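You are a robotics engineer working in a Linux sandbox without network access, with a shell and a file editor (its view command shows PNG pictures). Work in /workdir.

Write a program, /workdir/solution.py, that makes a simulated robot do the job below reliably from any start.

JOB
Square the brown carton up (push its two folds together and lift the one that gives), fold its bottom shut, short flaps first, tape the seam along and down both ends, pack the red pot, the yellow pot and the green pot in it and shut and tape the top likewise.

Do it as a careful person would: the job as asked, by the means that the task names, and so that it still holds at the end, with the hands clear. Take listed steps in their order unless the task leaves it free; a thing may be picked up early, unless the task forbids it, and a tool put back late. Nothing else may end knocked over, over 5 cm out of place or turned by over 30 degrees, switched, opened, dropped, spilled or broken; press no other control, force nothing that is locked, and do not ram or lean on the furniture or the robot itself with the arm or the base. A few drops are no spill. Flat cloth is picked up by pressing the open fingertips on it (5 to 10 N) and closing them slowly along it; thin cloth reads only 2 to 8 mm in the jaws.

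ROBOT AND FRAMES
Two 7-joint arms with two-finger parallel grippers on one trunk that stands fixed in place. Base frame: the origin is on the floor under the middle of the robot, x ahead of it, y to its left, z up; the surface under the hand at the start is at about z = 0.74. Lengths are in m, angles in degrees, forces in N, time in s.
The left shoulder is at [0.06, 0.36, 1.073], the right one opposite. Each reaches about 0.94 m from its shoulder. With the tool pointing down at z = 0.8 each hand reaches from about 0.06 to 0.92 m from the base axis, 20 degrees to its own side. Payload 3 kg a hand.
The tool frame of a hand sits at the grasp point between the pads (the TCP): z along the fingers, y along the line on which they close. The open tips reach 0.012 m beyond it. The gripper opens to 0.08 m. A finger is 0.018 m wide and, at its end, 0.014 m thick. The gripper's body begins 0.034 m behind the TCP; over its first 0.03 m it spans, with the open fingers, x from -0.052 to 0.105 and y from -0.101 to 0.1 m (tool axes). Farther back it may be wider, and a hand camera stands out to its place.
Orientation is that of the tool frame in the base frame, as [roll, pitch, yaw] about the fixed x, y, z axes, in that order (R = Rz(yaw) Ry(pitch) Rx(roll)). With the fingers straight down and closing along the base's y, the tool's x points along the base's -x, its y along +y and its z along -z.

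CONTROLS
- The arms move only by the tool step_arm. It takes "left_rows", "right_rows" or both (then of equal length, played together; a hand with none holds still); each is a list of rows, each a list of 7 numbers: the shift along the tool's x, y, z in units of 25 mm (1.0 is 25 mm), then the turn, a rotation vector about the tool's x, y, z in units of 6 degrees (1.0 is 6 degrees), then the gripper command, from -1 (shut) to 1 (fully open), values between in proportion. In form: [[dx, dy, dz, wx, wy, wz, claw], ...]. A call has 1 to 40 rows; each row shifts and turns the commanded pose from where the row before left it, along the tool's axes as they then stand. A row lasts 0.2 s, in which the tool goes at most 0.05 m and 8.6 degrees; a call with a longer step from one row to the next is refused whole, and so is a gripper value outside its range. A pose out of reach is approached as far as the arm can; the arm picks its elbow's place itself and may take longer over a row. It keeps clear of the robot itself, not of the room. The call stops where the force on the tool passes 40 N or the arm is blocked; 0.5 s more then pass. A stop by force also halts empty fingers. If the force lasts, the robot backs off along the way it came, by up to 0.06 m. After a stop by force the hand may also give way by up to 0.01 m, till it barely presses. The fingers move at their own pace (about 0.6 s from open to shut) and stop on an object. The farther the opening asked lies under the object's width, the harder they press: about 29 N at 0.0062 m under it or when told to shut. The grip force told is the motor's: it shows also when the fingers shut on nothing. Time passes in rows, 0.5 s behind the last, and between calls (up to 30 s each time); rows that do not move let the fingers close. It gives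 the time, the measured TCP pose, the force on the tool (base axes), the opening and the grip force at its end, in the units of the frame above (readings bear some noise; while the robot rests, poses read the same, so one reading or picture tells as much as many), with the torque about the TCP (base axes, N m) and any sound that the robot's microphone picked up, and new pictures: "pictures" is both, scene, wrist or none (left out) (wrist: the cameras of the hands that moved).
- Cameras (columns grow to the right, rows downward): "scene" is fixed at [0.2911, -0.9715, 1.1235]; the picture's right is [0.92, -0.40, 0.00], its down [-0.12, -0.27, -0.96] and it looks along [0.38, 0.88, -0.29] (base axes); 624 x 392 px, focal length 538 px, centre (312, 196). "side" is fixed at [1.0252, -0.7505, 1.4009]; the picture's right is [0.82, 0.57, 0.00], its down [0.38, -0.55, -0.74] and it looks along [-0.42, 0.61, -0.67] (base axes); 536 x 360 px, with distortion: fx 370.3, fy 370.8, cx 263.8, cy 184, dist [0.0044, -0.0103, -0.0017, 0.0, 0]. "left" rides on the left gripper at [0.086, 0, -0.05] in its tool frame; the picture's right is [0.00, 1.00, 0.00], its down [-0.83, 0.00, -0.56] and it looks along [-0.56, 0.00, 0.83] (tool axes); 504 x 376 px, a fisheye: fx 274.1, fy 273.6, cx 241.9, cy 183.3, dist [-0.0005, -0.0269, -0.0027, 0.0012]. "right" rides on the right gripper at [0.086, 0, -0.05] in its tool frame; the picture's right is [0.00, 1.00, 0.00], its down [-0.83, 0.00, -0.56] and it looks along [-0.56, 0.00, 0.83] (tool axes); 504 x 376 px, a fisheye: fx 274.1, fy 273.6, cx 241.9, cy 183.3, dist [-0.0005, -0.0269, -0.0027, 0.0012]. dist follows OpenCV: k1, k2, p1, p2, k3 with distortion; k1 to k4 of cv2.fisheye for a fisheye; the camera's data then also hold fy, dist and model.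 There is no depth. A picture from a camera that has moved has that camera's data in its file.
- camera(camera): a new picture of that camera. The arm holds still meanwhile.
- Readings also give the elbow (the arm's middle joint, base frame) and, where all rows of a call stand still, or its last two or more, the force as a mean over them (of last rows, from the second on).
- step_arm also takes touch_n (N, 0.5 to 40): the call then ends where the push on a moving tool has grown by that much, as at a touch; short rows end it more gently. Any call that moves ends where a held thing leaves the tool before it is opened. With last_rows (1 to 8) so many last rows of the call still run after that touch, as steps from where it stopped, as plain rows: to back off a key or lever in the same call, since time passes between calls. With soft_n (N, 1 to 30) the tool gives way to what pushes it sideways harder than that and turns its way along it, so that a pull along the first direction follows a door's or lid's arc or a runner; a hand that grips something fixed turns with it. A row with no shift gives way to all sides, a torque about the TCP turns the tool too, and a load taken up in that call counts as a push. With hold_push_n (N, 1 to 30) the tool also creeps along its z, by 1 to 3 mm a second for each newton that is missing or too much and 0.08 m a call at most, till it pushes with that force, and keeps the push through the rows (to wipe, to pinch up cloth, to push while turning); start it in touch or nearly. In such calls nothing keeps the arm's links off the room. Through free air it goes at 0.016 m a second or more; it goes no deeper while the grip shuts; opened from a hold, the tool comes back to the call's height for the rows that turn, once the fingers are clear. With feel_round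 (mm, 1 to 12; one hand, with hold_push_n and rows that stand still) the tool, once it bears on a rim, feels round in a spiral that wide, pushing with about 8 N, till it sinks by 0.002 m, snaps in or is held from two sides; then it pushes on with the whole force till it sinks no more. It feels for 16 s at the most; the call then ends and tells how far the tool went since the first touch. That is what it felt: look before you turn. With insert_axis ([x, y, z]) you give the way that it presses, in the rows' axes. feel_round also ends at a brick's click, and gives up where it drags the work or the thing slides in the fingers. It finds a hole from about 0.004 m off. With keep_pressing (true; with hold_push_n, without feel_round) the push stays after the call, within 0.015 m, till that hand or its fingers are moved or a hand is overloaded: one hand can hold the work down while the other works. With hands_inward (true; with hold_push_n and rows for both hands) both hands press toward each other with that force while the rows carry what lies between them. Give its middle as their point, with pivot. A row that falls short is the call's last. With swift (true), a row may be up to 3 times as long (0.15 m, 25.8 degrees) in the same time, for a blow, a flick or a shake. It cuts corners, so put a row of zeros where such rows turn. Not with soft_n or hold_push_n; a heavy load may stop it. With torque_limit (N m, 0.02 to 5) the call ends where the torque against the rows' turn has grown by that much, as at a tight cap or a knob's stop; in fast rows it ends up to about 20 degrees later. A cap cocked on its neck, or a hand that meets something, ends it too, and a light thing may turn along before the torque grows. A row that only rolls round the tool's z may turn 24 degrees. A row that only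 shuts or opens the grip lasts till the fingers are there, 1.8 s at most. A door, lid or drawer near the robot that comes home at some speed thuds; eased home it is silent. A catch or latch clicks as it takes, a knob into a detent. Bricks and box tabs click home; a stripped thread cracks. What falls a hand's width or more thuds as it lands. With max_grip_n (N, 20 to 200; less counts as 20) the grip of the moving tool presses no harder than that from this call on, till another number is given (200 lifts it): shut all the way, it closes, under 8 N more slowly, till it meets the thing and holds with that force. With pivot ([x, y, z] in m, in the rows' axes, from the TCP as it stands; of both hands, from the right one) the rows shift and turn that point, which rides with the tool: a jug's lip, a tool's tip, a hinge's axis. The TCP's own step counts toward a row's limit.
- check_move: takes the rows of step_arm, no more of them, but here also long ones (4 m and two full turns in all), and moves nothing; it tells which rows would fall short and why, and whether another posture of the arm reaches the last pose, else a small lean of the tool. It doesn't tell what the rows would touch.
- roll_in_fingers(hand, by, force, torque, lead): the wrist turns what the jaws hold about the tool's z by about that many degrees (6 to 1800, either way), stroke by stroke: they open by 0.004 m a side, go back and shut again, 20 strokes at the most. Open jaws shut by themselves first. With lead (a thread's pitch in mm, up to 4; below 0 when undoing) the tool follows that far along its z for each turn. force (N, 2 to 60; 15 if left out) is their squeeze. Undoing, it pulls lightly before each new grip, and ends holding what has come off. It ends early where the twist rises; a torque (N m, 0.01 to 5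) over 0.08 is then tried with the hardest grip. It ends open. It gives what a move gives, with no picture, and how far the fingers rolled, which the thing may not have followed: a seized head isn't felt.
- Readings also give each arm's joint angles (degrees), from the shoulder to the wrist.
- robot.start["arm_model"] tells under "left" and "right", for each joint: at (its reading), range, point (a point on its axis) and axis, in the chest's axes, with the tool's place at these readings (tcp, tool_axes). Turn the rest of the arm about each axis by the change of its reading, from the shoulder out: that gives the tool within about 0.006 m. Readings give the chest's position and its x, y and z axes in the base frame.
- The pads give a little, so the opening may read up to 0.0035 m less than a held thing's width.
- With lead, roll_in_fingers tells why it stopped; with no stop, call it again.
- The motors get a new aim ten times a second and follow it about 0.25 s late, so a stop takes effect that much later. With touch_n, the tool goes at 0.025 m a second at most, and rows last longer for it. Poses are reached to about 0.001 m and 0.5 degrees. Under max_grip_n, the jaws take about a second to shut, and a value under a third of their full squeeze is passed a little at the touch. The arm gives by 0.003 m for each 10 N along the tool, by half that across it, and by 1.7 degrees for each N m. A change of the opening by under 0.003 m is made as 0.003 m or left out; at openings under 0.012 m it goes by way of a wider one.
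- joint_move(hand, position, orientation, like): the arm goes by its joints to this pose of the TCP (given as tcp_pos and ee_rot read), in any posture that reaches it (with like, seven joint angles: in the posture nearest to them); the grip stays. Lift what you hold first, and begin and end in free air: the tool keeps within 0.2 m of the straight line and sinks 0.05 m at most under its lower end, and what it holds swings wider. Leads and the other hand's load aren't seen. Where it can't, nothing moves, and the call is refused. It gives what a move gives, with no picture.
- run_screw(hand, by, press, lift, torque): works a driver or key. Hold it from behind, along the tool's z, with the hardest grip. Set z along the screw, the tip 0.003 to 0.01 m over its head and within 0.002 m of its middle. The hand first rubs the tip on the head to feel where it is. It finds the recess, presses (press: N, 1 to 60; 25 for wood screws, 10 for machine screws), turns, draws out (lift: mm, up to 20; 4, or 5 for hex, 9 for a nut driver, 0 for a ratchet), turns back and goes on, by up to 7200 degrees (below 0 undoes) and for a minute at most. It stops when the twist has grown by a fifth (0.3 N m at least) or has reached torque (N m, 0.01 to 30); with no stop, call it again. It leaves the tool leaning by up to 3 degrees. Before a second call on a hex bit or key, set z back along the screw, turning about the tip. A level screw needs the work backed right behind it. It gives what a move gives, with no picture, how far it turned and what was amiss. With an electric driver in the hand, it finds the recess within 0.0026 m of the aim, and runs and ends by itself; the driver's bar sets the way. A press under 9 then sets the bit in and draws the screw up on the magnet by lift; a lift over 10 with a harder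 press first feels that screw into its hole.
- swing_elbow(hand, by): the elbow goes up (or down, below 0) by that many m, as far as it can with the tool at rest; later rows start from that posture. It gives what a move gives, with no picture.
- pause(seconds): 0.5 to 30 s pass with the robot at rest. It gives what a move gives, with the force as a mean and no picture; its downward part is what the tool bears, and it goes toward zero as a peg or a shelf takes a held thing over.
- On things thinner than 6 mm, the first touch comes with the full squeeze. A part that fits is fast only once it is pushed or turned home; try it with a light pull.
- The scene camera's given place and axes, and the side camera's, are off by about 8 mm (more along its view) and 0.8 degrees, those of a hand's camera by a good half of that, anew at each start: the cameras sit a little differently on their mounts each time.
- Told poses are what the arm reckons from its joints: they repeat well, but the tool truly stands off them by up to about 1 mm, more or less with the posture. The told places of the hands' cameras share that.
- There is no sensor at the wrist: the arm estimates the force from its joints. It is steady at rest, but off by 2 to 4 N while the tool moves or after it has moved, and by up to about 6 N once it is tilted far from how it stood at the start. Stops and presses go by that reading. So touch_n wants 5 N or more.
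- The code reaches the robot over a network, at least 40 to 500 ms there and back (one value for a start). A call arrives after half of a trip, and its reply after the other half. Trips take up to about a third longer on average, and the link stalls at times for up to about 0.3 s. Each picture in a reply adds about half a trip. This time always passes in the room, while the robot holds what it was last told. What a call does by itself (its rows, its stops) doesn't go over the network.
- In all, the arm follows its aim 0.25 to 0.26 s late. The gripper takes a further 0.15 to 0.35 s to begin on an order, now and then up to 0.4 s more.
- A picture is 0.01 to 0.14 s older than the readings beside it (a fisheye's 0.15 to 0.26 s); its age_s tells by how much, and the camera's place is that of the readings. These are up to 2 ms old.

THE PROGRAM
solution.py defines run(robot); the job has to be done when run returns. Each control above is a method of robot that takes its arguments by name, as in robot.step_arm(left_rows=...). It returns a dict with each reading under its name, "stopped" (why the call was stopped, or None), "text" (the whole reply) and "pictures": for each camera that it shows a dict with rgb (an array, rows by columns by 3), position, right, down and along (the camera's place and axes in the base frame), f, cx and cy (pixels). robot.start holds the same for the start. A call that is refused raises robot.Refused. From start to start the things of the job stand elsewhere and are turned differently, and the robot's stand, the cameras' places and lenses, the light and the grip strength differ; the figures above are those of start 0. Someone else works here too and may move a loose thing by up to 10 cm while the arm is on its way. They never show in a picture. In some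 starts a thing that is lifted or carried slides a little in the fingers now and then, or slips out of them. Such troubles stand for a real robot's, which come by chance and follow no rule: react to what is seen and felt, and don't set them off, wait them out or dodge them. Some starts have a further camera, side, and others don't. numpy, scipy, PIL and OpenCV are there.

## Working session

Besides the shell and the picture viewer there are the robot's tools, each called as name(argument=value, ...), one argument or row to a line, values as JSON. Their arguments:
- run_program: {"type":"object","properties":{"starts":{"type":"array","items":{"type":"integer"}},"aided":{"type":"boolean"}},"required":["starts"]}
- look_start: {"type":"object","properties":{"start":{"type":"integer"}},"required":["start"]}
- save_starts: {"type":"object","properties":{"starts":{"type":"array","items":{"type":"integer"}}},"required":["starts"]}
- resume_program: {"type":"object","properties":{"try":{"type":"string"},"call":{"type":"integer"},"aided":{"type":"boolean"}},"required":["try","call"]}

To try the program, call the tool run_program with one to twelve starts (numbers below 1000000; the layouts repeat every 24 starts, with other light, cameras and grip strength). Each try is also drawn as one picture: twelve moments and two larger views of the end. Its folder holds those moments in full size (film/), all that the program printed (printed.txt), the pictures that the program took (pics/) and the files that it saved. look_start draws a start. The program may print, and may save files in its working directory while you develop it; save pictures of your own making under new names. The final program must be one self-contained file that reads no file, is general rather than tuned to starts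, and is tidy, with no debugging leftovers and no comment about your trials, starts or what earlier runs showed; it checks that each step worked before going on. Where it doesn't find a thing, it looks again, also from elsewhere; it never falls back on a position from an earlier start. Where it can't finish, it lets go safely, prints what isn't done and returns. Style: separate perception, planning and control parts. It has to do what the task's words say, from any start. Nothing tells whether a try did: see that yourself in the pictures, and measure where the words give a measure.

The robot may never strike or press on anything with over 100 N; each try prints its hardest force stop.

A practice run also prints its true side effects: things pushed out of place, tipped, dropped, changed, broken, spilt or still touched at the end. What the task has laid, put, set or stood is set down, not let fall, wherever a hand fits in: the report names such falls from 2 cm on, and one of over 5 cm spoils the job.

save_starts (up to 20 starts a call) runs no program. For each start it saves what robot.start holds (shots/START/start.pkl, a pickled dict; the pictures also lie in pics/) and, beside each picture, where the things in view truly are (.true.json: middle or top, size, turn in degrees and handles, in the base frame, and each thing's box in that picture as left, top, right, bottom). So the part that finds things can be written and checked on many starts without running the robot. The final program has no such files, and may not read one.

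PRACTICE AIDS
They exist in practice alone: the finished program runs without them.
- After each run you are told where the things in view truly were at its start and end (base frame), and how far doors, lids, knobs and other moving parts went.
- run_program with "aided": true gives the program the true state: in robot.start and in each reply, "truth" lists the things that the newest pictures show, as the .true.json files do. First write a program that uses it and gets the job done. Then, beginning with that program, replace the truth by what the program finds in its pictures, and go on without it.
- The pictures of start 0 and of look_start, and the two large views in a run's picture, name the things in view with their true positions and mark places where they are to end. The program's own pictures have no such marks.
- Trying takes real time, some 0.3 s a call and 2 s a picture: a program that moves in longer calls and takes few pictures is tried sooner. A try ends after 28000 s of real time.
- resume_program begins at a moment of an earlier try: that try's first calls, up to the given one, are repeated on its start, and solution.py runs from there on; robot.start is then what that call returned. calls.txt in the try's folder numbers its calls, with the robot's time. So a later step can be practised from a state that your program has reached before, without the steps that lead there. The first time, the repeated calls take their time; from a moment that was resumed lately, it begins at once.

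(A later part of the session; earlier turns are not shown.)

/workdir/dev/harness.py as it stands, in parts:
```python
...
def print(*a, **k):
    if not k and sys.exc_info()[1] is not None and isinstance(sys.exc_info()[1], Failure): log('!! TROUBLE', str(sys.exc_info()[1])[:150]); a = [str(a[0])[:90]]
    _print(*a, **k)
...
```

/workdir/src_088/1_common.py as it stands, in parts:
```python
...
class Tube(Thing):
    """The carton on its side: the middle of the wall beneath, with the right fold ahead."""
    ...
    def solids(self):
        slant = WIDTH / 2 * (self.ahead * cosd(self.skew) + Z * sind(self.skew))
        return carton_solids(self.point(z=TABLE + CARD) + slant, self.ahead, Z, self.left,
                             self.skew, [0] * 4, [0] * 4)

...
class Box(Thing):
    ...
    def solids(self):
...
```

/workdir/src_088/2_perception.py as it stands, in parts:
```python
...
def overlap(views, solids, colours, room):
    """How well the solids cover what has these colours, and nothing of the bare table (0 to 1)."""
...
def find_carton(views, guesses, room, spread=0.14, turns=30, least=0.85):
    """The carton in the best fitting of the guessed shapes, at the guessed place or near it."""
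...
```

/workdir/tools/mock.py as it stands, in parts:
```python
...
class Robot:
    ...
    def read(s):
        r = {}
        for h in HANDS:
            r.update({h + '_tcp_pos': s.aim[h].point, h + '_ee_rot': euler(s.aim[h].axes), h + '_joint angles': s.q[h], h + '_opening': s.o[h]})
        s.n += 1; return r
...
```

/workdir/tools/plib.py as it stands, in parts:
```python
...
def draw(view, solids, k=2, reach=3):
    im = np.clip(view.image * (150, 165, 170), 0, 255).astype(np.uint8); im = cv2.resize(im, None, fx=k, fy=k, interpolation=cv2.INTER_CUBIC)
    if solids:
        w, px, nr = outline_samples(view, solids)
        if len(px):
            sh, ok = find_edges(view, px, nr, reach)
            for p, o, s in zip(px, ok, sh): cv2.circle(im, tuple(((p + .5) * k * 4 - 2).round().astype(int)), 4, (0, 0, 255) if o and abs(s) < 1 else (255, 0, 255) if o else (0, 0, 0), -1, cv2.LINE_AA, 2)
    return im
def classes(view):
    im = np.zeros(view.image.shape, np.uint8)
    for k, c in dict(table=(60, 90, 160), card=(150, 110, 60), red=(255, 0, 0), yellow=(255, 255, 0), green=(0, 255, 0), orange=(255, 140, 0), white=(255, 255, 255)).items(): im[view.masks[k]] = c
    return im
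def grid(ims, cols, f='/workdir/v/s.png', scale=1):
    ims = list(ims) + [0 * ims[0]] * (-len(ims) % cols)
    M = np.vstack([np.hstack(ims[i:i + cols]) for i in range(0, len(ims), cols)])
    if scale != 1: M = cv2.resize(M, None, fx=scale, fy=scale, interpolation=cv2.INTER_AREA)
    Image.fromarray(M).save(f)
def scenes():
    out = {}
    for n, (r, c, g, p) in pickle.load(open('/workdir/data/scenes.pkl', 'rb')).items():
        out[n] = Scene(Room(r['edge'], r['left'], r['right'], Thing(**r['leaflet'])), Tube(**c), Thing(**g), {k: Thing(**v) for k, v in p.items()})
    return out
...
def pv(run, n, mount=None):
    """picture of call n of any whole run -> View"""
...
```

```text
truly, at the end (base frame, m): brown carton middle [0.637, 0.029, 0.792], turned -16.0 degrees; red pot middle [0.612, 0.004, 0.765], turned -60.0 degrees; brown carton inside top [0.616, -0.045, 0.748], turned -16.0 degrees; yellow pot middle [0.588, -0.086, 0.765], turned -179.0 degrees; green pot middle [0.632, -0.049, 0.765], turned -113.0 degrees; brown carton left top flap middle [0.546, -0.024, 0.839], turned to 90.0 degrees (shut 90.0, open 0.0); brown carton front top flap middle [0.627, -0.007, 0.843], turned to 90.3 degrees (shut 90.0, open 0.0); brown carton back top flap middle [0.606, -0.082, 0.843], turned to 90.2 degrees (shut 90.0, open 0.0); brown carton left wall middle [0.509, -0.014, 0.792], turned to 89.6 degrees (shut 90.0, open 0.0); brown carton back wall middle [0.596, -0.119, 0.792], turned to 90.4 degrees (shut 90.0, open 0.0); brown carton right top flap middle [0.687, -0.065, 0.839], turned to 90.0 degrees (shut 90.0, open 0.0); brown carton left bottom flap middle [0.546, -0.024, 0.745], turned to 89.7 degrees (shut 90.0, open 0.0); brown carton right wall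 middle [0.724, -0.075, 0.792], turned to 89.6 degrees (shut 90.0, open 0.0); brown carton front bottom flap middle [0.627, -0.007, 0.742], turned to 90.0 degrees (shut 90.0, open 0.0); brown carton back bottom flap middle [0.606, -0.082, 0.742], turned to 90.0 degrees (shut 90.0, open 0.0)
truly, parts that move: brown carton back bottom flap turns from 90 (shut) to 0 (open) degrees: 0 at the start, -4.6 to 90.4 on the way, 90 at the end; brown carton right bottom flap turns from 90 (shut) to 0 (open) degrees: -0 at the start, -0 to 161.1 on the way, 89.7 at the end; brown carton front bottom flap turns from 90 (shut) to 0 (open) degrees: 0 at the start, -4.4 to 90.4 on the way, 90 at the end; brown carton left bottom flap turns from 90 (shut) to 0 (open) degrees: 0 at the start, 0 to 162.7 on the way, 89.7 at the end; brown carton back wall turns from 90 (shut) to 0 (open) degrees: 178 at the start, 45 to 178 on the way, 90.4 at the end; brown carton right wall turns from 90 (shut) to 0 (open) degrees: 2 at the start, 2 to 135 on the way, 89.6 at the end; brown carton left wall turns from 90 (shut) to 0 (open) degrees: 2 at the start, 2 to 135 on the way, 89.6 at the end; brown carton back top flap turns from 90 (shut) to 0 (open) degrees: 0 at the start, -102.7 to 90.3 on the way, 90.2 at the end
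A move was cut short: stopped (left hand): the held thing left the tool; the commanded pose is now the measured one.
A move was cut short: stopped (left hand): the held thing left the tool; the commanded pose is now the measured one.
The pots are packed, and the carton is taped at its bottom and its top.

start 126: the program ran to its end; ended at 899 s after 465 calls; force stops 0; side effects: none; picture: runs/090_start126/film.png
truly, at the start (base frame, m): brown carton middle [0.62, -0.145, 0.742], turned -90.0 degrees; red pot middle [0.74, 0.18, 0.76], turned 10.0 degrees; brown carton inside top [0.575, -0.145, 0.818], turned -90.0 degrees; yellow pot middle [0.798, 0.011, 0.76], turned -132.0 degrees; green pot middle [0.5, 0.101, 0.76], turned 128.0 degrees; brown carton back bottom flap middle [0.531, -0.295, 0.751], turned to 0.0 degrees (shut 90.0, open 0.0); brown carton back wall middle [0.62, -0.295, 0.751], turned to 178.0 degrees (shut 90.0, open 0.0); brown carton right bottom flap middle [0.535, -0.33, 0.744], turned to -0.0 degrees (shut 90.0, open 0.0); brown carton right wall middle [0.62, -0.33, 0.744], turned to 2.0 degrees (shut 90.0, open 0.0); brown carton front bottom flap middle [0.531, -0.145, 0.742], turned to 0.0 degrees (shut 90.0, open 0.0); brown carton left bottom flap middle [0.535, -0.11, 0.748], turned to 0.0 degrees (shut 90.0, open 0.0); brown carton back top flap middle [0.709, -0.295, 0.751], turned to 0.0 degrees (shut 90.0, open 0.0); brown carton left wall middle [0.62, -0.11, 0.748], turned to 2.0 degrees (shut 90.0, open 0.0); brown carton right top flap middle [0.705, -0.33, 0.744], turned to -0.0 degrees (shut 90.0, open 0.0); brown carton front top flap middle [0.709, -0.145, 0.742], turned to 0.0 degrees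 (shut 90.0, open 0.0); brown carton left top flap middle [0.705, -0.11, 0.748], turned to 0.0 degrees (shut 90.0, open 0.0)
truly, at the end (base frame, m): brown carton middle [0.628, 0.022, 0.792], turned -16.0 degrees; brown carton inside top [0.607, -0.052, 0.748], turned -16.0 degrees; yellow pot middle [0.578, -0.09, 0.765], turned -130.0 degrees; green pot middle [0.622, -0.054, 0.765], turned 130.0 degrees; brown carton left top flap middle [0.536, -0.031, 0.839], turned to 90.0 degrees (shut 90.0, open 0.0); brown carton back top flap middle [0.596, -0.089, 0.843], turned to 90.1 degrees (shut 90.0, open 0.0); brown carton front top flap middle [0.617, -0.014, 0.843], turned to 90.3 degrees (shut 90.0, open 0.0); brown carton left wall middle [0.499, -0.021, 0.792], turned to 89.7 degrees (shut 90.0, open 0.0); brown carton back wall middle [0.586, -0.126, 0.792], turned to 90.3 degrees (shut 90.0, open 0.0); brown carton right top flap middle [0.678, -0.072, 0.839], turned to 90.0 degrees (shut 90.0, open 0.0); brown carton left bottom flap middle [0.536, -0.031, 0.745], turned to 89.7 degrees (shut 90.0, open 0.0); brown carton right wall middle [0.714, -0.083, 0.792], turned to 89.7 degrees (shut 90.0, open 0.0); brown carton back bottom flap middle [0.596, -0.089, 0.742], turned to 90.0 degrees (shut 90.0, open 0.0); brown carton front bottom flap middle [0.617, -0.014, 0.742], turned to 90.0 degrees (shut 90.0, open 0.0)
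truly, parts that move: brown carton back bottom flap turns from 90 (shut) to 0 (open) degrees: 0 at the start, -4.1 to 90.4 on the way, 90 at the end; brown carton back wall turns from 90 (shut) to 0 (open) degrees: 178 at the start, 45 to 178 on the way, 90.3 at the end; brown carton right bottom flap turns from 90 (shut) to 0 (open) degrees: -0 at the start, -0 to 165.6 on the way, 89.7 at the end; brown carton right wall turns from 90 (shut) to 0 (open) degrees: 2 at the start, 2 to 135 on the way, 89.7 at the end; brown carton front bottom flap turns from 90 (shut) to 0 (open) degrees: 0 at the start, -4.6 to 90.4 on the way, 90 at the end; brown carton left bottom flap turns from 90 (shut) to 0 (open) degrees: 0 at the start, 0 to 158.6 on the way, 89.7 at the end; brown carton back top flap turns from 90 (shut) to 0 (open) degrees: 0 at the start, -102.9 to 90.3 on the way, 90.1 at the end; brown carton left wall turns from 90 (shut) to 0 (open) degrees: 2 at the start, 2 to 135 on the way, 89.7 at the end
The pots are packed, and the carton is taped at its bottom and its top.

start 127: the program ran to its end; ended at 883 s after 459 calls; force stops 0; side effects: none; picture: runs/090_start127/film.png
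truly, at the start (base frame, m): brown carton middle [0.72, -0.145, 0.742], turned -90.0 degrees; red pot middle [0.743, 0.135, 0.76], turned -24.0 degrees; brown carton inside top [0.675, -0.145, 0.818], turned -90.0 degrees; yellow pot middle [0.77, 0.009, 0.76], turned -3.0 degrees; green pot middle [0.639, 0.145, 0.76], turned -177.0 degrees; brown carton back bottom flap middle [0.631, -0.295, 0.751], turned to 0.0 degrees (shut 90.0, open 0.0); brown carton front bottom flap middle [0.631, -0.145, 0.742], turned to 0.0 degrees (shut 90.0, open 0.0); brown carton back wall middle [0.72, -0.295, 0.751], turned to 178.0 degrees (shut 90.0, open 0.0); brown carton right bottom flap middle [0.635, -0.33, 0.744], turned to -0.0 degrees (shut 90.0, open 0.0); brown carton left bottom flap middle [0.635, -0.11, 0.748], turned to 0.0 degrees (shut 90.0, open 0.0); brown carton right wall middle [0.72, -0.33, 0.744], turned to 2.0 degrees (shut 90.0, open 0.0); brown carton left wall middle [0.72, -0.11, 0.748], turned to 2.0 degrees (shut 90.0, open 0.0); brown carton back top flap middle [0.809, -0.295, 0.751], turned to 0.0 degrees (shut 90.0, open 0.0); brown carton front top flap middle [0.809, -0.145, 0.742], turned to 0.0 degrees (shut 90.0, open 0.0); brown carton right top flap middle [0.805, -0.33, 0.744], turned to -0.0 degrees (shut 90.0, open 0.0); brown carton left top flap middle [0.805, -0.11, 0.748], turned to 0.0 degrees (shut 90.0, open 0.0)
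truly, at the end (base frame, m): brown carton middle [0.631, 0.027, 0.792], turned -15.0 degrees; red pot middle [0.608, 0.001, 0.765], turned 68.0 degrees; brown carton inside top [0.612, -0.047, 0.748], turned -15.0 degrees; yellow pot middle [0.584, -0.089, 0.766], turned -76.0 degrees; green pot middle [0.628, -0.053, 0.765], turned -172.0 degrees; brown carton left top flap middle [0.542, -0.028, 0.839], turned to 90.1 degrees (shut 90.0, open 0.0); brown carton front top flap middle [0.621, -0.01, 0.843], turned to 90.3 degrees (shut 90.0, open 0.0); brown carton back top flap middle [0.605, -0.085, 0.843], turned to 90.2 degrees (shut 90.0, open 0.0); brown carton left wall middle [0.505, -0.019, 0.792], turned to 88.7 degrees (shut 90.0, open 0.0); brown carton back wall middle [0.595, -0.122, 0.792], turned to 91.3 degrees (shut 90.0, open 0.0); brown carton right top flap middle [0.684, -0.067, 0.839], turned to 90.2 degrees (shut 90.0, open 0.0); brown carton left bottom flap middle [0.542, -0.028, 0.745], turned to 89.7 degrees (shut 90.0, open 0.0); brown carton front bottom flap middle [0.621, -0.01, 0.742], turned to 90.0 degrees (shut 90.0, open 0.0); brown carton back bottom flap middle [0.605, -0.085, 0.742], turned to 90.0 degrees (shut 90.0, open 0.0)
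truly, parts that move: brown carton back bottom flap turns from 90 (shut) to 0 (open) degrees: 0 at the start, -5 to 90.4 on the way, 90 at the end; brown carton front bottom flap turns from 90 (shut) to 0 (open) degrees: 0 at the start, -4.5 to 90.4 on the way, 90 at the end; brown carton back wall turns from 90 (shut) to 0 (open) degrees: 178 at the start, 45 to 178 on the way, 91.3 at the end; brown carton right bottom flap turns from 90 (shut) to 0 (open) degrees: -0 at the start, -0 to 163.2 on the way, 89.7 at the end; brown carton left bottom flap turns from 90 (shut) to 0 (open) degrees: 0 at the start, 0 to 163 on the way, 89.7 at the end; brown carton right wall turns from 90 (shut) to 0 (open) degrees: 2 at the start, 2 to 135 on the way, 88.7 at the end; brown carton left wall turns from 90 (shut) to 0 (open) degrees: 2 at the start, 2 to 135 on the way, 88.7 at the end; brown carton back top flap turns from 90 (shut) to 0 (open) degrees: 0 at the start, -103.1 to 90.4 on the way, 90.2 at the end
The pots are packed, and the carton is taped at its bottom and its top.

start 128: the program ran to its end; ended at 699 s after 418 calls; force stops 0; side effects: none; picture: runs/090_start128/film.png
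truly, at the start (base frame, m): brown carton middle [0.72, -0.045, 0.742], turned -90.0 degrees; red pot middle [0.827, 0.257, 0.76], turned 93.0 degrees; brown carton inside top [0.675, -0.045, 0.818], turned -90.0 degrees; yellow pot middle [0.707, 0.276, 0.76], turned -41.0 degrees; green pot middle [0.844, 0.131, 0.76], turned 162.0 degrees; brown carton back bottom flap middle [0.631, -0.195, 0.751], turned to 0.0 degrees (shut 90.0, open 0.0); brown carton right bottom flap middle [0.635, -0.23, 0.744], turned to -0.0 degrees (shut 90.0, open 0.0); brown carton back wall middle [0.72, -0.195, 0.751], turned to 178.0 degrees (shut 90.0, open 0.0); brown carton right wall middle [0.72, -0.23, 0.744], turned to 2.0 degrees (shut 90.0, open 0.0); brown carton back top flap middle [0.809, -0.195, 0.751], turned to 0.0 degrees (shut 90.0, open 0.0); brown carton right top flap middle [0.805, -0.23, 0.744], turned to -0.0 degrees (shut 90.0, open 0.0); brown carton front bottom flap middle [0.631, -0.045, 0.742], turned to 0.0 degrees (shut 90.0, open 0.0); brown carton left bottom flap middle [0.635, -0.01, 0.748], turned to 0.0 degrees (shut 90.0, open 0.0); red tape gun middle [0.739, -0.456, 0.769], turned 10.0 degrees; brown carton left wall middle [0.72, -0.01, 0.748], turned to 2.0 degrees (shut 90.0, open 0.0); brown carton front top flap middle [0.809, -0.045, 0.742], turned to 0.0 degrees (shut 90.0, open 0.0)
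truly, at the end (base frame, m): brown carton middle [0.631, 0.025, 0.792], turned -15.0 degrees; red pot middle [0.607, 0.0, 0.765], turned 94.0 degrees; brown carton inside top [0.611, -0.049, 0.748], turned -15.0 degrees; green pot middle [0.627, -0.053, 0.765], turned 134.0 degrees; brown carton left top flap middle [0.54, -0.03, 0.839], turned to 90.1 degrees (shut 90.0, open 0.0); brown carton front top flap middle [0.621, -0.011, 0.843], turned to 90.3 degrees (shut 90.0, open 0.0); brown carton back top flap middle [0.602, -0.086, 0.843], turned to 90.2 degrees (shut 90.0, open 0.0); brown carton back wall middle [0.593, -0.123, 0.792], turned to 90.3 degrees (shut 90.0, open 0.0); brown carton left wall middle [0.503, -0.021, 0.792], turned to 89.7 degrees (shut 90.0, open 0.0); brown carton right top flap middle [0.683, -0.068, 0.839], turned to 90.2 degrees (shut 90.0, open 0.0); brown carton left bottom flap middle [0.54, -0.03, 0.745], turned to 89.7 degrees (shut 90.0, open 0.0); brown carton front bottom flap middle [0.621, -0.011, 0.742], turned to 90.0 degrees (shut 90.0, open 0.0); brown carton back bottom flap middle [0.602, -0.086, 0.742], turned to 90.0 degrees (shut 90.0, open 0.0)
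truly, parts that move: brown carton back bottom flap turns from 90 (shut) to 0 (open) degrees: 0 at the start, -6 to 90.4 on the way, 90 at the end; brown carton right bottom flap turns from 90 (shut) to 0 (open) degrees: -0 at the start, -0 to 161.4 on the way, 89.7 at the end; brown carton back wall turns from 90 (shut) to 0 (open) degrees: 178 at the start, 45 to 178 on the way, 90.3 at the end; brown carton right wall turns from 90 (shut) to 0 (open) degrees: 2 at the start, 2 to 135 on the way, 89.7 at the end; brown carton back top flap turns from 90 (shut) to 0 (open) degrees: 0 at the start, -102.8 to 90.4 on the way, 90.2 at the end; brown carton right top flap turns from 90 (shut) to 0 (open) degrees: -0 at the start, -0.2 to 160.9 on the way, 90.2 at the end; brown carton front bottom flap turns from 90 (shut) to 0 (open) degrees: 0 at the start, -5.7 to 90.5 on the way, 90 at the end; brown carton left bottom flap turns from 90 (shut) to 0 (open) degrees: 0 at the start, 0 to 163.2 on the way, 89.7 at the end
The pots are packed, and the carton is taped at its bottom and its top.

start 129: the program ran to its end; ended at 1014 s after 493 calls; force stops 0; side effects: none; picture: runs/090_start129/film.png
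truly, at the start (base frame, m): brown carton middle [0.682, -0.174, 0.742], turned -109.0 degrees; red pot middle [0.842, 0.047, 0.76], turned -14.0 degrees; brown carton inside top [0.64, -0.159, 0.818], turned -109.0 degrees; yellow pot middle [0.655, 0.185, 0.76], turned -139.0 degrees; green pot middle [0.82, -0.036, 0.76], turned -101.0 degrees; brown carton back bottom flap middle [0.548, -0.286, 0.751], turned to 0.0 degrees (shut 90.0, open 0.0); brown carton right bottom flap middle [0.54, -0.32, 0.744], turned to -0.0 degrees (shut 90.0, open 0.0); brown carton front bottom flap middle [0.598, -0.144, 0.742], turned to 0.0 degrees (shut 90.0, open 0.0); brown carton left bottom flap middle [0.613, -0.112, 0.748], turned to 0.0 degrees (shut 90.0, open 0.0); brown carton back wall middle [0.632, -0.315, 0.751], turned to 178.0 degrees (shut 90.0, open 0.0); brown carton right wall middle [0.62, -0.349, 0.744], turned to 2.0 degrees (shut 90.0, open 0.0); brown carton left wall middle [0.694, -0.141, 0.748], turned to 2.0 degrees (shut 90.0, open 0.0); brown carton back top flap middle [0.716, -0.345, 0.751], turned to 0.0 degrees (shut 90.0, open 0.0); brown carton right top flap middle [0.7, -0.377, 0.744], turned to -0.0 degrees (shut 90.0, open 0.0); brown carton front top flap middle [0.766, -0.203, 0.742], turned to 0.0 degrees (shut 90.0, open 0.0); brown carton left top flap middle [0.774, -0.169, 0.748], turned to 0.0 degrees (shut 90.0, open 0.0)
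truly, at the end (base frame, m): brown carton middle [0.635, 0.03, 0.792], turned -14.0 degrees; red pot middle [0.611, 0.004, 0.765], turned 33.0 degrees; brown carton inside top [0.616, -0.044, 0.748], turned -14.0 degrees; yellow pot middle [0.589, -0.086, 0.766], turned -106.0 degrees; green pot middle [0.632, -0.048, 0.765], turned -98.0 degrees; brown carton left top flap middle [0.547, -0.026, 0.839], turned to 90.0 degrees (shut 90.0, open 0.0); brown carton front top flap middle [0.626, -0.007, 0.843], turned to 90.3 degrees (shut 90.0, open 0.0); brown carton back top flap middle [0.61, -0.082, 0.843], turned to 90.2 degrees (shut 90.0, open 0.0); brown carton left wall middle [0.509, -0.017, 0.792], turned to 88.6 degrees (shut 90.0, open 0.0); brown carton back wall middle [0.601, -0.119, 0.792], turned to 91.4 degrees (shut 90.0, open 0.0); brown carton right top flap middle [0.689, -0.063, 0.839], turned to 90.0 degrees (shut 90.0, open 0.0); brown carton left bottom flap middle [0.547, -0.026, 0.745], turned to 89.7 degrees (shut 90.0, open 0.0); brown carton right wall middle [0.726, -0.072, 0.792], turned to 88.6 degrees (shut 90.0, open 0.0); brown carton front bottom flap middle [0.626, -0.007, 0.742], turned to 90.0 degrees (shut 90.0, open 0.0); brown carton back bottom flap middle [0.61, -0.082, 0.742], turned to 90.0 degrees (shut 90.0, open 0.0)
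truly, parts that move: brown carton back bottom flap turns from 90 (shut) to 0 (open) degrees: 0 at the start, -4.4 to 90.4 on the way, 90 at the end; brown carton right bottom flap turns from 90 (shut) to 0 (open) degrees: -0 at the start, -0 to 162.1 on the way, 89.7 at the end; brown carton front bottom flap turns from 90 (shut) to 0 (open) degrees: 0 at the start, -4.7 to 90.4 on the way, 90 at the end; brown carton left bottom flap turns from 90 (shut) to 0 (open) degrees: 0 at the start, 0 to 162.3 on the way, 89.7 at the end; brown carton back wall turns from 90 (shut) to 0 (open) degrees: 178 at the start, 45 to 178 on the way, 91.4 at the end; brown carton right wall turns from 90 (shut) to 0 (open) degrees: 2 at the start, 2 to 135 on the way, 88.6 at the end; brown carton left wall turns from 90 (shut) to 0 (open) degrees: 2 at the start, 2 to 135 on the way, 88.6 at the end; brown carton back top flap turns from 90 (shut) to 0 (open) degrees: 0 at the start, -103.1 to 90.4 on the way, 90.2 at the end
The pots are packed, and the carton is taped at its bottom and its top.

start 130: the program ran to its end; ended at 815 s after 488 calls; force stops 1, the hardest at 40 N; side effects: none; picture: runs/090_start130/film.png
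truly, at the start (base frame, m): brown carton middle [0.665, -0.204, 0.742], turned -112.0 degrees; red pot middle [0.725, 0.012, 0.76], turned 104.0 degrees; brown carton inside top [0.623, -0.187, 0.818], turned -112.0 degrees; yellow pot middle [0.682, 0.204, 0.76], turned -68.0 degrees; green pot middle [0.811, 0.093, 0.76], turned -1.0 degrees; brown carton back bottom flap middle [0.526, -0.309, 0.751], turned to 0.0 degrees (shut 90.0, open 0.0); brown carton back wall middle [0.608, -0.343, 0.751], turned to 178.0 degrees (shut 90.0, open 0.0); brown carton right bottom flap middle [0.516, -0.343, 0.744], turned to -0.0 degrees (shut 90.0, open 0.0); brown carton right wall middle [0.594, -0.375, 0.744], turned to 2.0 degrees (shut 90.0, open 0.0); brown carton back top flap middle [0.69, -0.376, 0.751], turned to 0.0 degrees (shut 90.0, open 0.0); brown carton right top flap middle [0.673, -0.407, 0.744], turned to -0.0 degrees (shut 90.0, open 0.0); brown carton front bottom flap middle [0.582, -0.17, 0.742], turned to 0.0 degrees (shut 90.0, open 0.0); brown carton left bottom flap middle [0.599, -0.139, 0.748], turned to 0.0 degrees (shut 90.0, open 0.0); brown carton left wall middle [0.678, -0.171, 0.748], turned to 2.0 degrees (shut 90.0, open 0.0); brown carton front top flap middle [0.747, -0.238, 0.742], turned to 0.0 degrees (shut 90.0, open 0.0); brown carton left top flap middle [0.756, -0.204, 0.748], turned to 0.0 degrees (shut 90.0, open 0.0)
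truly, at the end (base frame, m): brown carton middle [0.583, 0.032, 0.792], turned -16.0 degrees; red pot middle [0.557, 0.007, 0.766], turned 138.0 degrees; brown carton inside top [0.561, -0.042, 0.748], turned -16.0 degrees; yellow pot middle [0.532, -0.082, 0.765], turned -66.0 degrees; green pot middle [0.576, -0.046, 0.765], turned -27.0 degrees; brown carton left top flap middle [0.491, -0.021, 0.839], turned to 90.0 degrees (shut 90.0, open 0.0); brown carton front top flap middle [0.572, -0.005, 0.843], turned to 90.3 degrees (shut 90.0, open 0.0); brown carton back top flap middle [0.551, -0.079, 0.843], turned to 90.2 degrees (shut 90.0, open 0.0); brown carton left wall middle [0.454, -0.01, 0.792], turned to 89.8 degrees (shut 90.0, open 0.0); brown carton back wall middle [0.54, -0.116, 0.792], turned to 90.2 degrees (shut 90.0, open 0.0); brown carton right top flap middle [0.632, -0.063, 0.839], turned to 90.0 degrees (shut 90.0, open 0.0); brown carton left bottom flap middle [0.491, -0.021, 0.745], turned to 89.7 degrees (shut 90.0, open 0.0); brown carton right wall middle [0.669, -0.073, 0.792], turned to 89.8 degrees (shut 90.0, open 0.0); brown carton front bottom flap middle [0.572, -0.005, 0.742], turned to 90.0 degrees (shut 90.0, open 0.0); brown carton back bottom flap middle [0.551, -0.079, 0.742], turned to 90.0 degrees (shut 90.0, open 0.0)
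truly, parts that move: brown carton back bottom flap turns from 90 (shut) to 0 (open) degrees: 0 at the start, -3.7 to 90.6 on the way, 90 at the end; brown carton back wall turns from 90 (shut) to 0 (open) degrees: 178 at the start, 45 to 178 on the way, 90.2 at the end; brown carton right bottom flap turns from 90 (shut) to 0 (open) degrees: -0 at the start, -0.1 to 165.6 on the way, 89.7 at the end; brown carton right wall turns from 90 (shut) to 0 (open) degrees: 2 at the start, 2 to 135 on the way, 89.8 at the end; brown carton back top flap turns from 90 (shut) to 0 (open) degrees: 0 at the start, -103.1 to 90.3 on the way, 90.2 at the end; brown carton right top flap turns from 90 (shut) to 0 (open) degrees: -0 at the start, -0.1 to 161.4 on the way, 90 at the end; brown carton front bottom flap turns from 90 (shut) to 0 (open) degrees: 0 at the start, -4 to 90.6 on the way, 90 at the end; brown carton left bottom flap turns from 90 (shut) to 0 (open) degrees: 0 at the start, 0 to 159.9 on the way, 89.7 at the end
A move was cut short: stopped in row 23 (right hand): the force on the tool passed its limit at 40 n (the readings are from after the stop); the commanded pose is now the measured one.
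The pots are packed, and the carton is taped at its bottom and its top.

start 131: the program ran to its end; ended at 778 s after 475 calls; force stops 0; side effects: none; picture: runs/090_start131/film.png
truly, at the start (base frame, m): brown carton middle [0.591, -0.125, 0.742], turned -93.0 degrees; red pot middle [0.498, 0.083, 0.76], turned 54.0 degrees; brown carton inside top [0.547, -0.122, 0.818], turned -93.0 degrees; yellow pot middle [0.605, 0.142, 0.76], turned -122.0 degrees; green pot middle [0.732, 0.064, 0.76], turned -72.0 degrees; brown carton back bottom flap middle [0.494, -0.269, 0.751], turned to 0.0 degrees (shut 90.0, open 0.0); brown carton front bottom flap middle [0.503, -0.119, 0.742], turned to 0.0 degrees (shut 90.0, open 0.0); brown carton left bottom flap middle [0.509, -0.084, 0.748], turned to 0.0 degrees (shut 90.0, open 0.0); brown carton back wall middle [0.583, -0.274, 0.751], turned to 178.0 degrees (shut 90.0, open 0.0); brown carton right bottom flap middle [0.496, -0.304, 0.744], turned to -0.0 degrees (shut 90.0, open 0.0); brown carton left wall middle [0.593, -0.089, 0.748], turned to 2.0 degrees (shut 90.0, open 0.0); brown carton right wall middle [0.581, -0.309, 0.744], turned to 2.0 degrees (shut 90.0, open 0.0); brown carton back top flap middle [0.671, -0.279, 0.751], turned to 0.0 degrees (shut 90.0, open 0.0); brown carton front top flap middle [0.68, -0.13, 0.742], turned to 0.0 degrees (shut 90.0, open 0.0); brown carton left top flap middle [0.678, -0.094, 0.748], turned to 0.0 degrees (shut 90.0, open 0.0); red tape gun middle [0.629, -0.486, 0.769], turned 31.0 degrees
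truly, at the end (base frame, m): brown carton middle [0.606, 0.025, 0.792], turned -15.0 degrees; red pot middle [0.583, 0.0, 0.765], turned 55.0 degrees; brown carton inside top [0.587, -0.05, 0.748], turned -15.0 degrees; yellow pot middle [0.558, -0.091, 0.766], turned -119.0 degrees; green pot middle [0.602, -0.054, 0.765], turned -68.0 degrees; brown carton left top flap middle [0.516, -0.031, 0.839], turned to 90.0 degrees (shut 90.0, open 0.0); brown carton front top flap middle [0.596, -0.012, 0.843], turned to 90.3 degrees (shut 90.0, open 0.0); brown carton back top flap middle [0.578, -0.087, 0.843], turned to 90.2 degrees (shut 90.0, open 0.0); brown carton left wall middle [0.479, -0.021, 0.792], turned to 89.3 degrees (shut 90.0, open 0.0); brown carton back wall middle [0.568, -0.124, 0.792], turned to 90.7 degrees (shut 90.0, open 0.0); brown carton right top flap middle [0.658, -0.069, 0.839], turned to 90.0 degrees (shut 90.0, open 0.0); brown carton left bottom flap middle [0.516, -0.031, 0.745], turned to 89.7 degrees (shut 90.0, open 0.0); brown carton right wall middle [0.695, -0.078, 0.792], turned to 89.3 degrees (shut 90.0, open 0.0); brown carton front bottom flap middle [0.596, -0.012, 0.742], turned to 90.0 degrees (shut 90.0, open 0.0); brown carton back bottom flap middle [0.578, -0.087, 0.742], turned to 90.0 degrees (shut 90.0, open 0.0)
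truly, parts that move: brown carton back bottom flap turns from 90 (shut) to 0 (open) degrees: 0 at the start, -4.6 to 90.5 on the way, 90 at the end; brown carton front bottom flap turns from 90 (shut) to 0 (open) degrees: 0 at the start, -4.6 to 90.5 on the way, 90 at the end; brown carton left bottom flap turns from 90 (shut) to 0 (open) degrees: 0 at the start, 0 to 161.7 on the way, 89.7 at the end; brown carton back wall turns from 90 (shut) to 0 (open) degrees: 178 at the start, 45 to 178 on the way, 90.7 at the end; brown carton right bottom flap turns from 90 (shut) to 0 (open) degrees: -0 at the start, -0 to 162 on the way, 89.7 at the end; brown carton left wall turns from 90 (shut) to 0 (open) degrees: 2 at the start, 2 to 135 on the way, 89.3 at the end; brown carton right wall turns from 90 (shut) to 0 (open) degrees: 2 at the start, 2 to 135 on the way, 89.3 at the end; brown carton back top flap turns from 90 (shut) to 0 (open) degrees: 0 at the start, -103.5 to 90.4 on the way, 90.2 at the end
The pots are packed, and the carton is taped at its bottom and its top.
```

```bash
cd /workdir; ls runs/090_start121 runs/090_start121/pics | head -100; sed -n 95,215p runs/090_start121/calls.txt | cut -c1-200; cat tools/plib.py
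```

```text
runs/090_start121:
calls.txt
film
film.png
pics
printed.txt
solution.py

runs/090_start121/pics:
000_left.json
000_left.png
000_right.json
000_right.png
000_scene.json
000_scene.png
000_side.json
000_side.png
002_left.json
002_left.png
003_right.json
003_right.png
007_left.json
007_left.png
011_left.json
011_left.png
015_left.json
015_left.png
021_right.json
021_right.png
025_right.json
025_right.png
029_right.json
029_right.png
036_left.json
036_left.png
037_right.json
037_right.png
038_left.json
038_left.png
039_right.json
039_right.png
040_left.json
040_left.png
041_right.json
041_right.png
045_left.json
045_left.png
048_left.json
048_left.png
061_left.json
061_left.png
062_right.json
062_right.png
063_left.json
063_left.png
064_right.json
064_right.png
065_left.json
065_left.png
066_right.json
066_right.png
070_left.json
070_left.png
072_left.json
072_left.png
085_left.json
085_left.png
086_right.json
086_right.png
087_left.json
087_left.png
088_right.json
088_right.png
089_left.json
089_left.png
090_right.json
090_right.png
094_left.json
094_left.png
097_left.json
097_left.png
109_left.json
109_left.png
110_right.json
110_right.png
111_left.json
111_left.png
112_right.json
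112_right.png
113_left.json
113_left.png
114_right.json
114_right.png
115_left.json
115_left.png
116_right.json
116_right.png
120_left.json
120_left.png
121_right.json
95 133.4 s camera
96 133.7 s camera
97 136.4 s joint_move
98 137.5 s step_arm
99 137.7 s camera
100 138.1 s camera
101 143.2 s step_arm
102 143.5 s camera
103 143.8 s camera
104 145.6 s step_arm
105 148.6 s step_arm
106 150.3 s step_arm
107 152.5 s joint_move
108 153.6 s step_arm
109 153.8 s camera
110 154.1 s camera
111 154.6 s camera
112 154.9 s camera
113 157.5 s joint_move
114 159.7 s joint_move
115 161.3 s step_arm
116 161.5 s camera
117 161.9 s camera
118 166.9 s step_arm
119 167.2 s camera
120 167.5 s camera
121 173.3 s step_arm
122 178.3 s step_arm
123 182.7 s step_arm
124 186.4 s step_arm
125 191.6 s step_arm
126 193.3 s step_arm
127 196.2 s step_arm
128 198.4 s step_arm
129 202.3 s step_arm
130 204.3 s joint_move
131 206.1 s joint_move
132 207.5 s step_arm
133 207.7 s camera
134 208.0 s camera
135 208.6 s camera
136 209.0 s camera
137 209.4 s camera
138 209.7 s camera
139 210.1 s camera
140 210.4 s camera
141 210.9 s camera
142 211.2 s camera
143 214.1 s joint_move
144 216.4 s joint_move
145 217.9 s step_arm
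146 218.1 s camera
147 218.4 s camera
148 221.0 s joint_move
149 223.3 s joint_move
150 224.8 s step_arm
151 225.0 s camera
152 225.3 s camera
153 225.8 s camera
154 226.2 s camera
155 226.6 s camera
156 226.9 s camera
157 227.4 s camera
158 227.8 s camera
159 228.2 s camera
160 228.6 s camera
161 231.4 s joint_move
162 233.6 s joint_move
163 235.2 s step_arm
164 235.3 s camera
165 235.7 s camera
166 238.2 s joint_move
167 240.3 s joint_move
168 241.9 s step_arm
169 242.2 s camera
170 242.5 s camera
171 242.9 s camera
172 243.2 s camera
173 243.9 s camera
174 244.2 s camera
175 244.7 s camera
176 245.0 s camera
177 245.4 s camera
178 245.7 s camera
179 248.4 s joint_move
180 250.5 s joint_move
181 252.0 s step_arm
182 252.2 s camera
183 252.5 s camera
184 254.9 s joint_move
185 256.9 s joint_move
186 258.4 s step_arm
187 258.7 s camera
188 259.0 s camera
189 259.5 s camera
190 259.8 s camera
191 260.2 s camera
192 260.5 s camera
193 261.0 s camera
194 261.3 s camera
195 261.7 s camera
196 262.0 s camera
197 264.8 s joint_move
198 266.8 s joint_move
199 268.5 s step_arm
200 268.8 s camera
201 269.1 s camera
202 274.2 s step_arm
203 274.4 s camera
204 274.7 s camera
205 277.2 s step_arm
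206 281.1 s step_arm
207 283.2 s step_arm
208 287.1 s step_arm
import pickle, os, glob, json, sys, time
for f in sorted(glob.glob('/workdir/src/[1-5]_*.py')): exec(compile(open(f).read(), f, 'exec'))
from PIL import Image
np.set_printoptions(precision=4, suppress=True, linewidth=200)
def survey(n):
    d = pickle.load(open(f'/workdir/data/survey{n}.pkl', 'rb'))
    mounts = {h: np.zeros(6) for h in HANDS}
    return [View(p, mounts[h]) for h, p in d['views']], mounts, d
SURVEYS = [n for n in range(24) if os.path.exists(f'/workdir/data/survey{n}.pkl')]
def truths(T):
    o = {}
    if 'brown carton' in T: c = T['brown carton']; o['carton'] = Tube(*c['centre'][:2], c['yaw'])
    for k in POTS:
        if k + ' pot' in T: o[k] = Thing(*T[k + ' pot']['centre'][:2])
    if 'red tape gun' in T: g = T['red tape gun']; o['gun'] = Thing(*g['handles'][0][:2], g['yaw'])
    if 'leaflet' in T:
        l = T['leaflet']; yaw = wrap(l['yaw'] + 90, 180); o['leaflet'] = Thing(*(vec(*l['centre']) - 0.0965 * heading(yaw))[:2], yaw)
    return o
def draw(view, solids, k=2, reach=3):
    im = np.clip(view.image * (150, 165, 170), 0, 255).astype(np.uint8); im = cv2.resize(im, None, fx=k, fy=k, interpolation=cv2.INTER_CUBIC)
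    if solids:
        w, px, nr = outline_samples(view, solids)
        if len(px):
            sh, ok = find_edges(view, px, nr, reach)
            for p, o, s in zip(px, ok, sh): cv2.circle(im, tuple(((p + .5) * k * 4 - 2).round().astype(int)), 4, (0, 0, 255) if o and abs(s) < 1 else (255, 0, 255) if o else (0, 0, 0), -1, cv2.LINE_AA, 2)
    return im
def classes(view):
    im = np.zeros(view.image.shape, np.uint8)
    for k, c in dict(table=(60, 90, 160), card=(150, 110, 60), red=(255, 0, 0), yellow=(255, 255, 0), green=(0, 255, 0), orange=(255, 140, 0), white=(255, 255, 255)).items(): im[view.masks[k]] = c
    return im
def grid(ims, cols, f='/workdir/v/s.png', scale=1):
    ims = list(ims) + [0 * ims[0]] * (-len(ims) % cols)
    M = np.vstack([np.hstack(ims[i:i + cols]) for i in range(0, len(ims), cols)])
    if scale != 1: M = cv2.resize(M, None, fx=scale, fy=scale, interpolation=cv2.INTER_AREA)
    Image.fromarray(M).save(f)
def scenes():
    out = {}
    for n, (r, c, g, p) in pickle.load(open('/workdir/data/scenes.pkl', 'rb')).items():
        out[n] = Scene(Room(r['edge'], r['left'], r['right'], Thing(**r['leaflet'])), Tube(**c), Thing(**g), {k: Thing(**v) for k, v in p.items()})
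    return out
def why(P, ways, tr, sc, touched=(), load=(), now=None):
    paths = subdivide({h: w[0] for h, w in ways.items()}, ways, 0.04, 12); o = []
    names = {**{k: v for k, v in loose_solids(sc).items()}, 'fixed': fixed_solids(sc.room)}
    for h, t in tr.items():
        A = P.arms[h]; B = A.balls(t); m = np.minimum(t - A.low, A.high - t)
        r = [A.solve(q[None], p, 0) for q, p in zip(t, paths[h])]; miss = np.array([x[1][0] for x in r]); mob = np.array([x[2][0] for x in r])
        if m.min() < 11: o.append('%s j%d m%.0f@%d' % (h[0], m.min(0).argmin() + 1, m.min(), m.min(1).argmin()))
        if miss.max() > 7e-4: o.append('%s miss%.3f@%d' % (h[0], miss.max(), miss.argmax()))
        if mob.min() < 0.035: o.append('%s mob%.3f@%d' % (h[0], mob.min(), mob.argmin()))
        for k, v in names.items():
            if not (k in touched and k != 'carton'):
                g = Obstacles(v).gap(B[:, :, None, :])
                if g.min() < 0.018: o.append('%s link%d-%s %.3f@%d' % (h[0], g.min(0).argmin(), k, g.min(), g.min(1).argmin()))
            if k not in touched and k != 'table':
                g = np.array([Obstacles(v).gap(hand_balls(*p, load)[:, None]) for p in paths[h]])
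                if g.min() < 0.005: o.append('%s hand%d-%s %.3f@%d' % (h[0], g.min(0).argmin(), k, g.min(), g.min(1).argmin()))
    Bs = [P.arms[h].all_balls(tr[h] if h in tr else now[h][None], load if h in tr else ()) for h in HANDS]
    n = len(Arm.RADII); g = min(gap_between(Bs[0][:, :n], Bs[1]).min(), gap_between(Bs[0], Bs[1][:, :n]).min())
    if g < 0.018: o.append('arms %.3f' % g)
    return '[' + ', '.join(o) + ' /%d]' % len(next(iter(paths.values())))
import importlib
def unflat(o):
    if isinstance(o, tuple) and len(o) == 3 and isinstance(o[0], str) and o[0] == '@': return globals()[o[1]](**{k: unflat(v) for k, v in o[2].items()})
    if isinstance(o, dict): return {k: unflat(v) for k, v in o.items()}
    return o
def rv(run, n):
    """view n of a run -> view, job state, truth, pose"""
    d = glob.glob('/workdir/runs/%03d_*' % run)[0] if isinstance(run, int) else '/workdir/runs/%03d_start%d' % run
    hand, pic, mount, st, T, pose = pickle.load(open(d + '/view%03d.pkl' % n, 'rb'))
    k = sorted(int(g[-7:-4]) for g in glob.glob(d + '/view*.pkl')).index(n)
    files = sorted((f for f in glob.glob(d + '/pics/*.png') if not os.path.basename(f).startswith('000_')), key=lambda f: int(os.path.basename(f).split('_')[0]))
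    pic['rgb'] = np.array(Image.open(files[k - len(glob.glob(d + '/view*.pkl'))]).convert('RGB'))
    return View(pic, mount, st.get('table_colours', {}).get(hand)), unflat(st), T, Pose(**pose)
def pv(run, n, mount=None):
    """picture of call n of any whole run -> View"""
    d = '/workdir/runs/%03d_start%d' % run
    cams = [int(l.split()[0]) for l in open(d + '/calls.txt') if l.split()[-1] == 'camera']
    files = sorted((f for f in glob.glob(d + '/pics/*.png') if not os.path.basename(f).startswith('000_')), key=lambda f: int(os.path.basename(f).split('_')[0]))
    assert len(files) == len(cams), (len(files), len(cams))
    f = files[cams.index(n)]; pic = json.load(open(f[:-3] + 'json')); pic['rgb'] = np.array(Image.open(f).convert('RGB'))
    h = os.path.basename(f).split('_')[1]; f0 = next(g for g in files if g.endswith(h)); usual = View({**json.load(open(f0[:-3] + 'json')), 'rgb': np.array(Image.open(f0).convert('RGB'))}, np.zeros(6)).table
    v = View(pic, np.zeros(6) if mount is None else mount, usual); v.rgb = pic['rgb']; v.hand = os.path.basename(f).split('_')[1][:-4]
    return v
```

View /workdir/runs/090_start121/film.png

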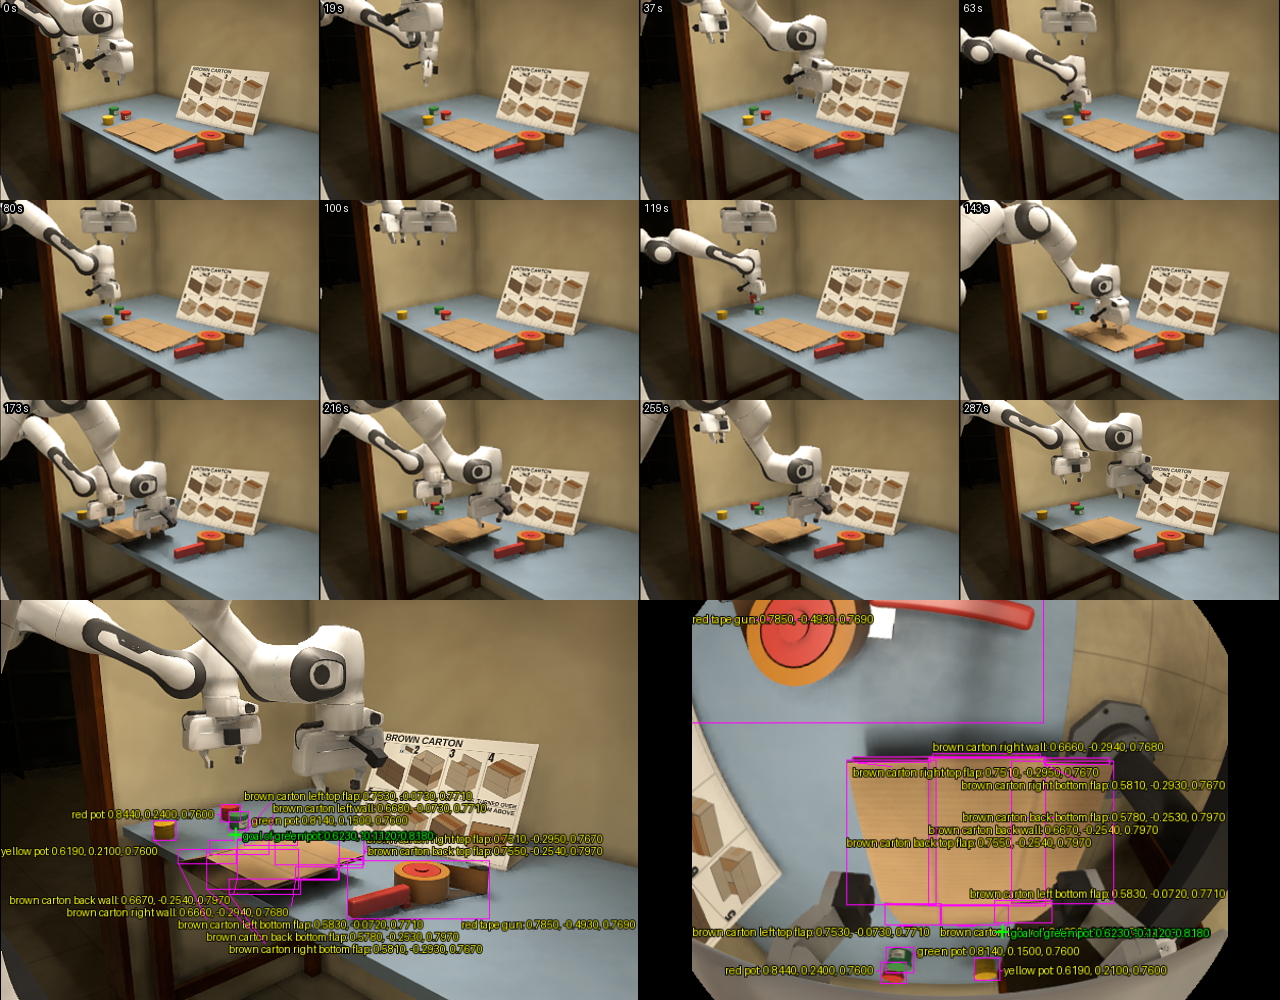

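```bash
cd /workdir; cat > /tmp/a.py <<'E'
__name__='x'; exec(open('/workdir/tools/plib.py').read())
R=(90,121)
sc=scenes()[1]
t=Tube(0.668,-0.113,-90,19.9)
ims=[]
for a,b in ((133,134),(141,142),(146,147),(200,201),(203,204)):
    V=[pv(R,a),pv(R,b)]
    f=find_carton(V,[t],sc.room,least=0.5)
    print(a,[v.hand for v in V],f,overlap(V,t.solids(),["card","orange"],sc.room), f and overlap(V,f.solids(),["card","orange"],sc.room), [overlap([v],t.solids(),["card","orange"],sc.room) for v in V])
    if a in (141,146,203): ims+=[draw(v,t.solids(),1) for v in V]+[classes(v) for v in V]
grid(ims,4,scale=0.8)
E
python3 /tmp/a.py
```

```text
133 ['left', 'right'] Tube(x=np.float64(0.6599244136280124), y=np.float64(-0.11219548617321604), yaw=np.float64(-90.21718499818344), skew=np.float64(19.87349743412981)) 0.9761085239927111 0.9868473495416501 [np.float64(0.9675072744907857), np.float64(0.9771784232365145)]
141 ['left', 'right'] Tube(x=np.float64(0.659949997258882), y=np.float64(-0.11229097531091892), yaw=np.float64(-90.18441855318589), skew=np.float64(19.828879266641223)) 0.9746942218473218 0.98568167669641 [np.float64(0.9666021297192643), np.float64(0.9754738015607581)]
146 ['left', 'right'] Tube(x=np.float64(0.6696628899422405), y=np.float64(-0.11275564220399746), yaw=np.float64(-89.84308836807004), skew=np.float64(17.879463706704485)) 0.9696932211776348 0.9853254734729713 [np.float64(0.9923123609144244), np.float64(0.9296577946768061)]
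200 ['left', 'right'] Tube(x=np.float64(0.6618954922020869), y=np.float64(-0.11268752768885715), yaw=np.float64(-90.1404928018807), skew=np.float64(18.02557652647227)) 0.9697381422924901 0.9829376854599406 [np.float64(0.9928716904276986), np.float64(0.92970946579194)]
203 ['left', 'right'] Tube(x=np.float64(0.6788041124317766), y=np.float64(-0.11969765825651393), yaw=np.float64(-89.875445587786), skew=np.float64(13.03202382724492)) 0.9176413255360624 0.9497354497354498 [np.float64(0.9176413255360624), np.float64(0.0)]
```

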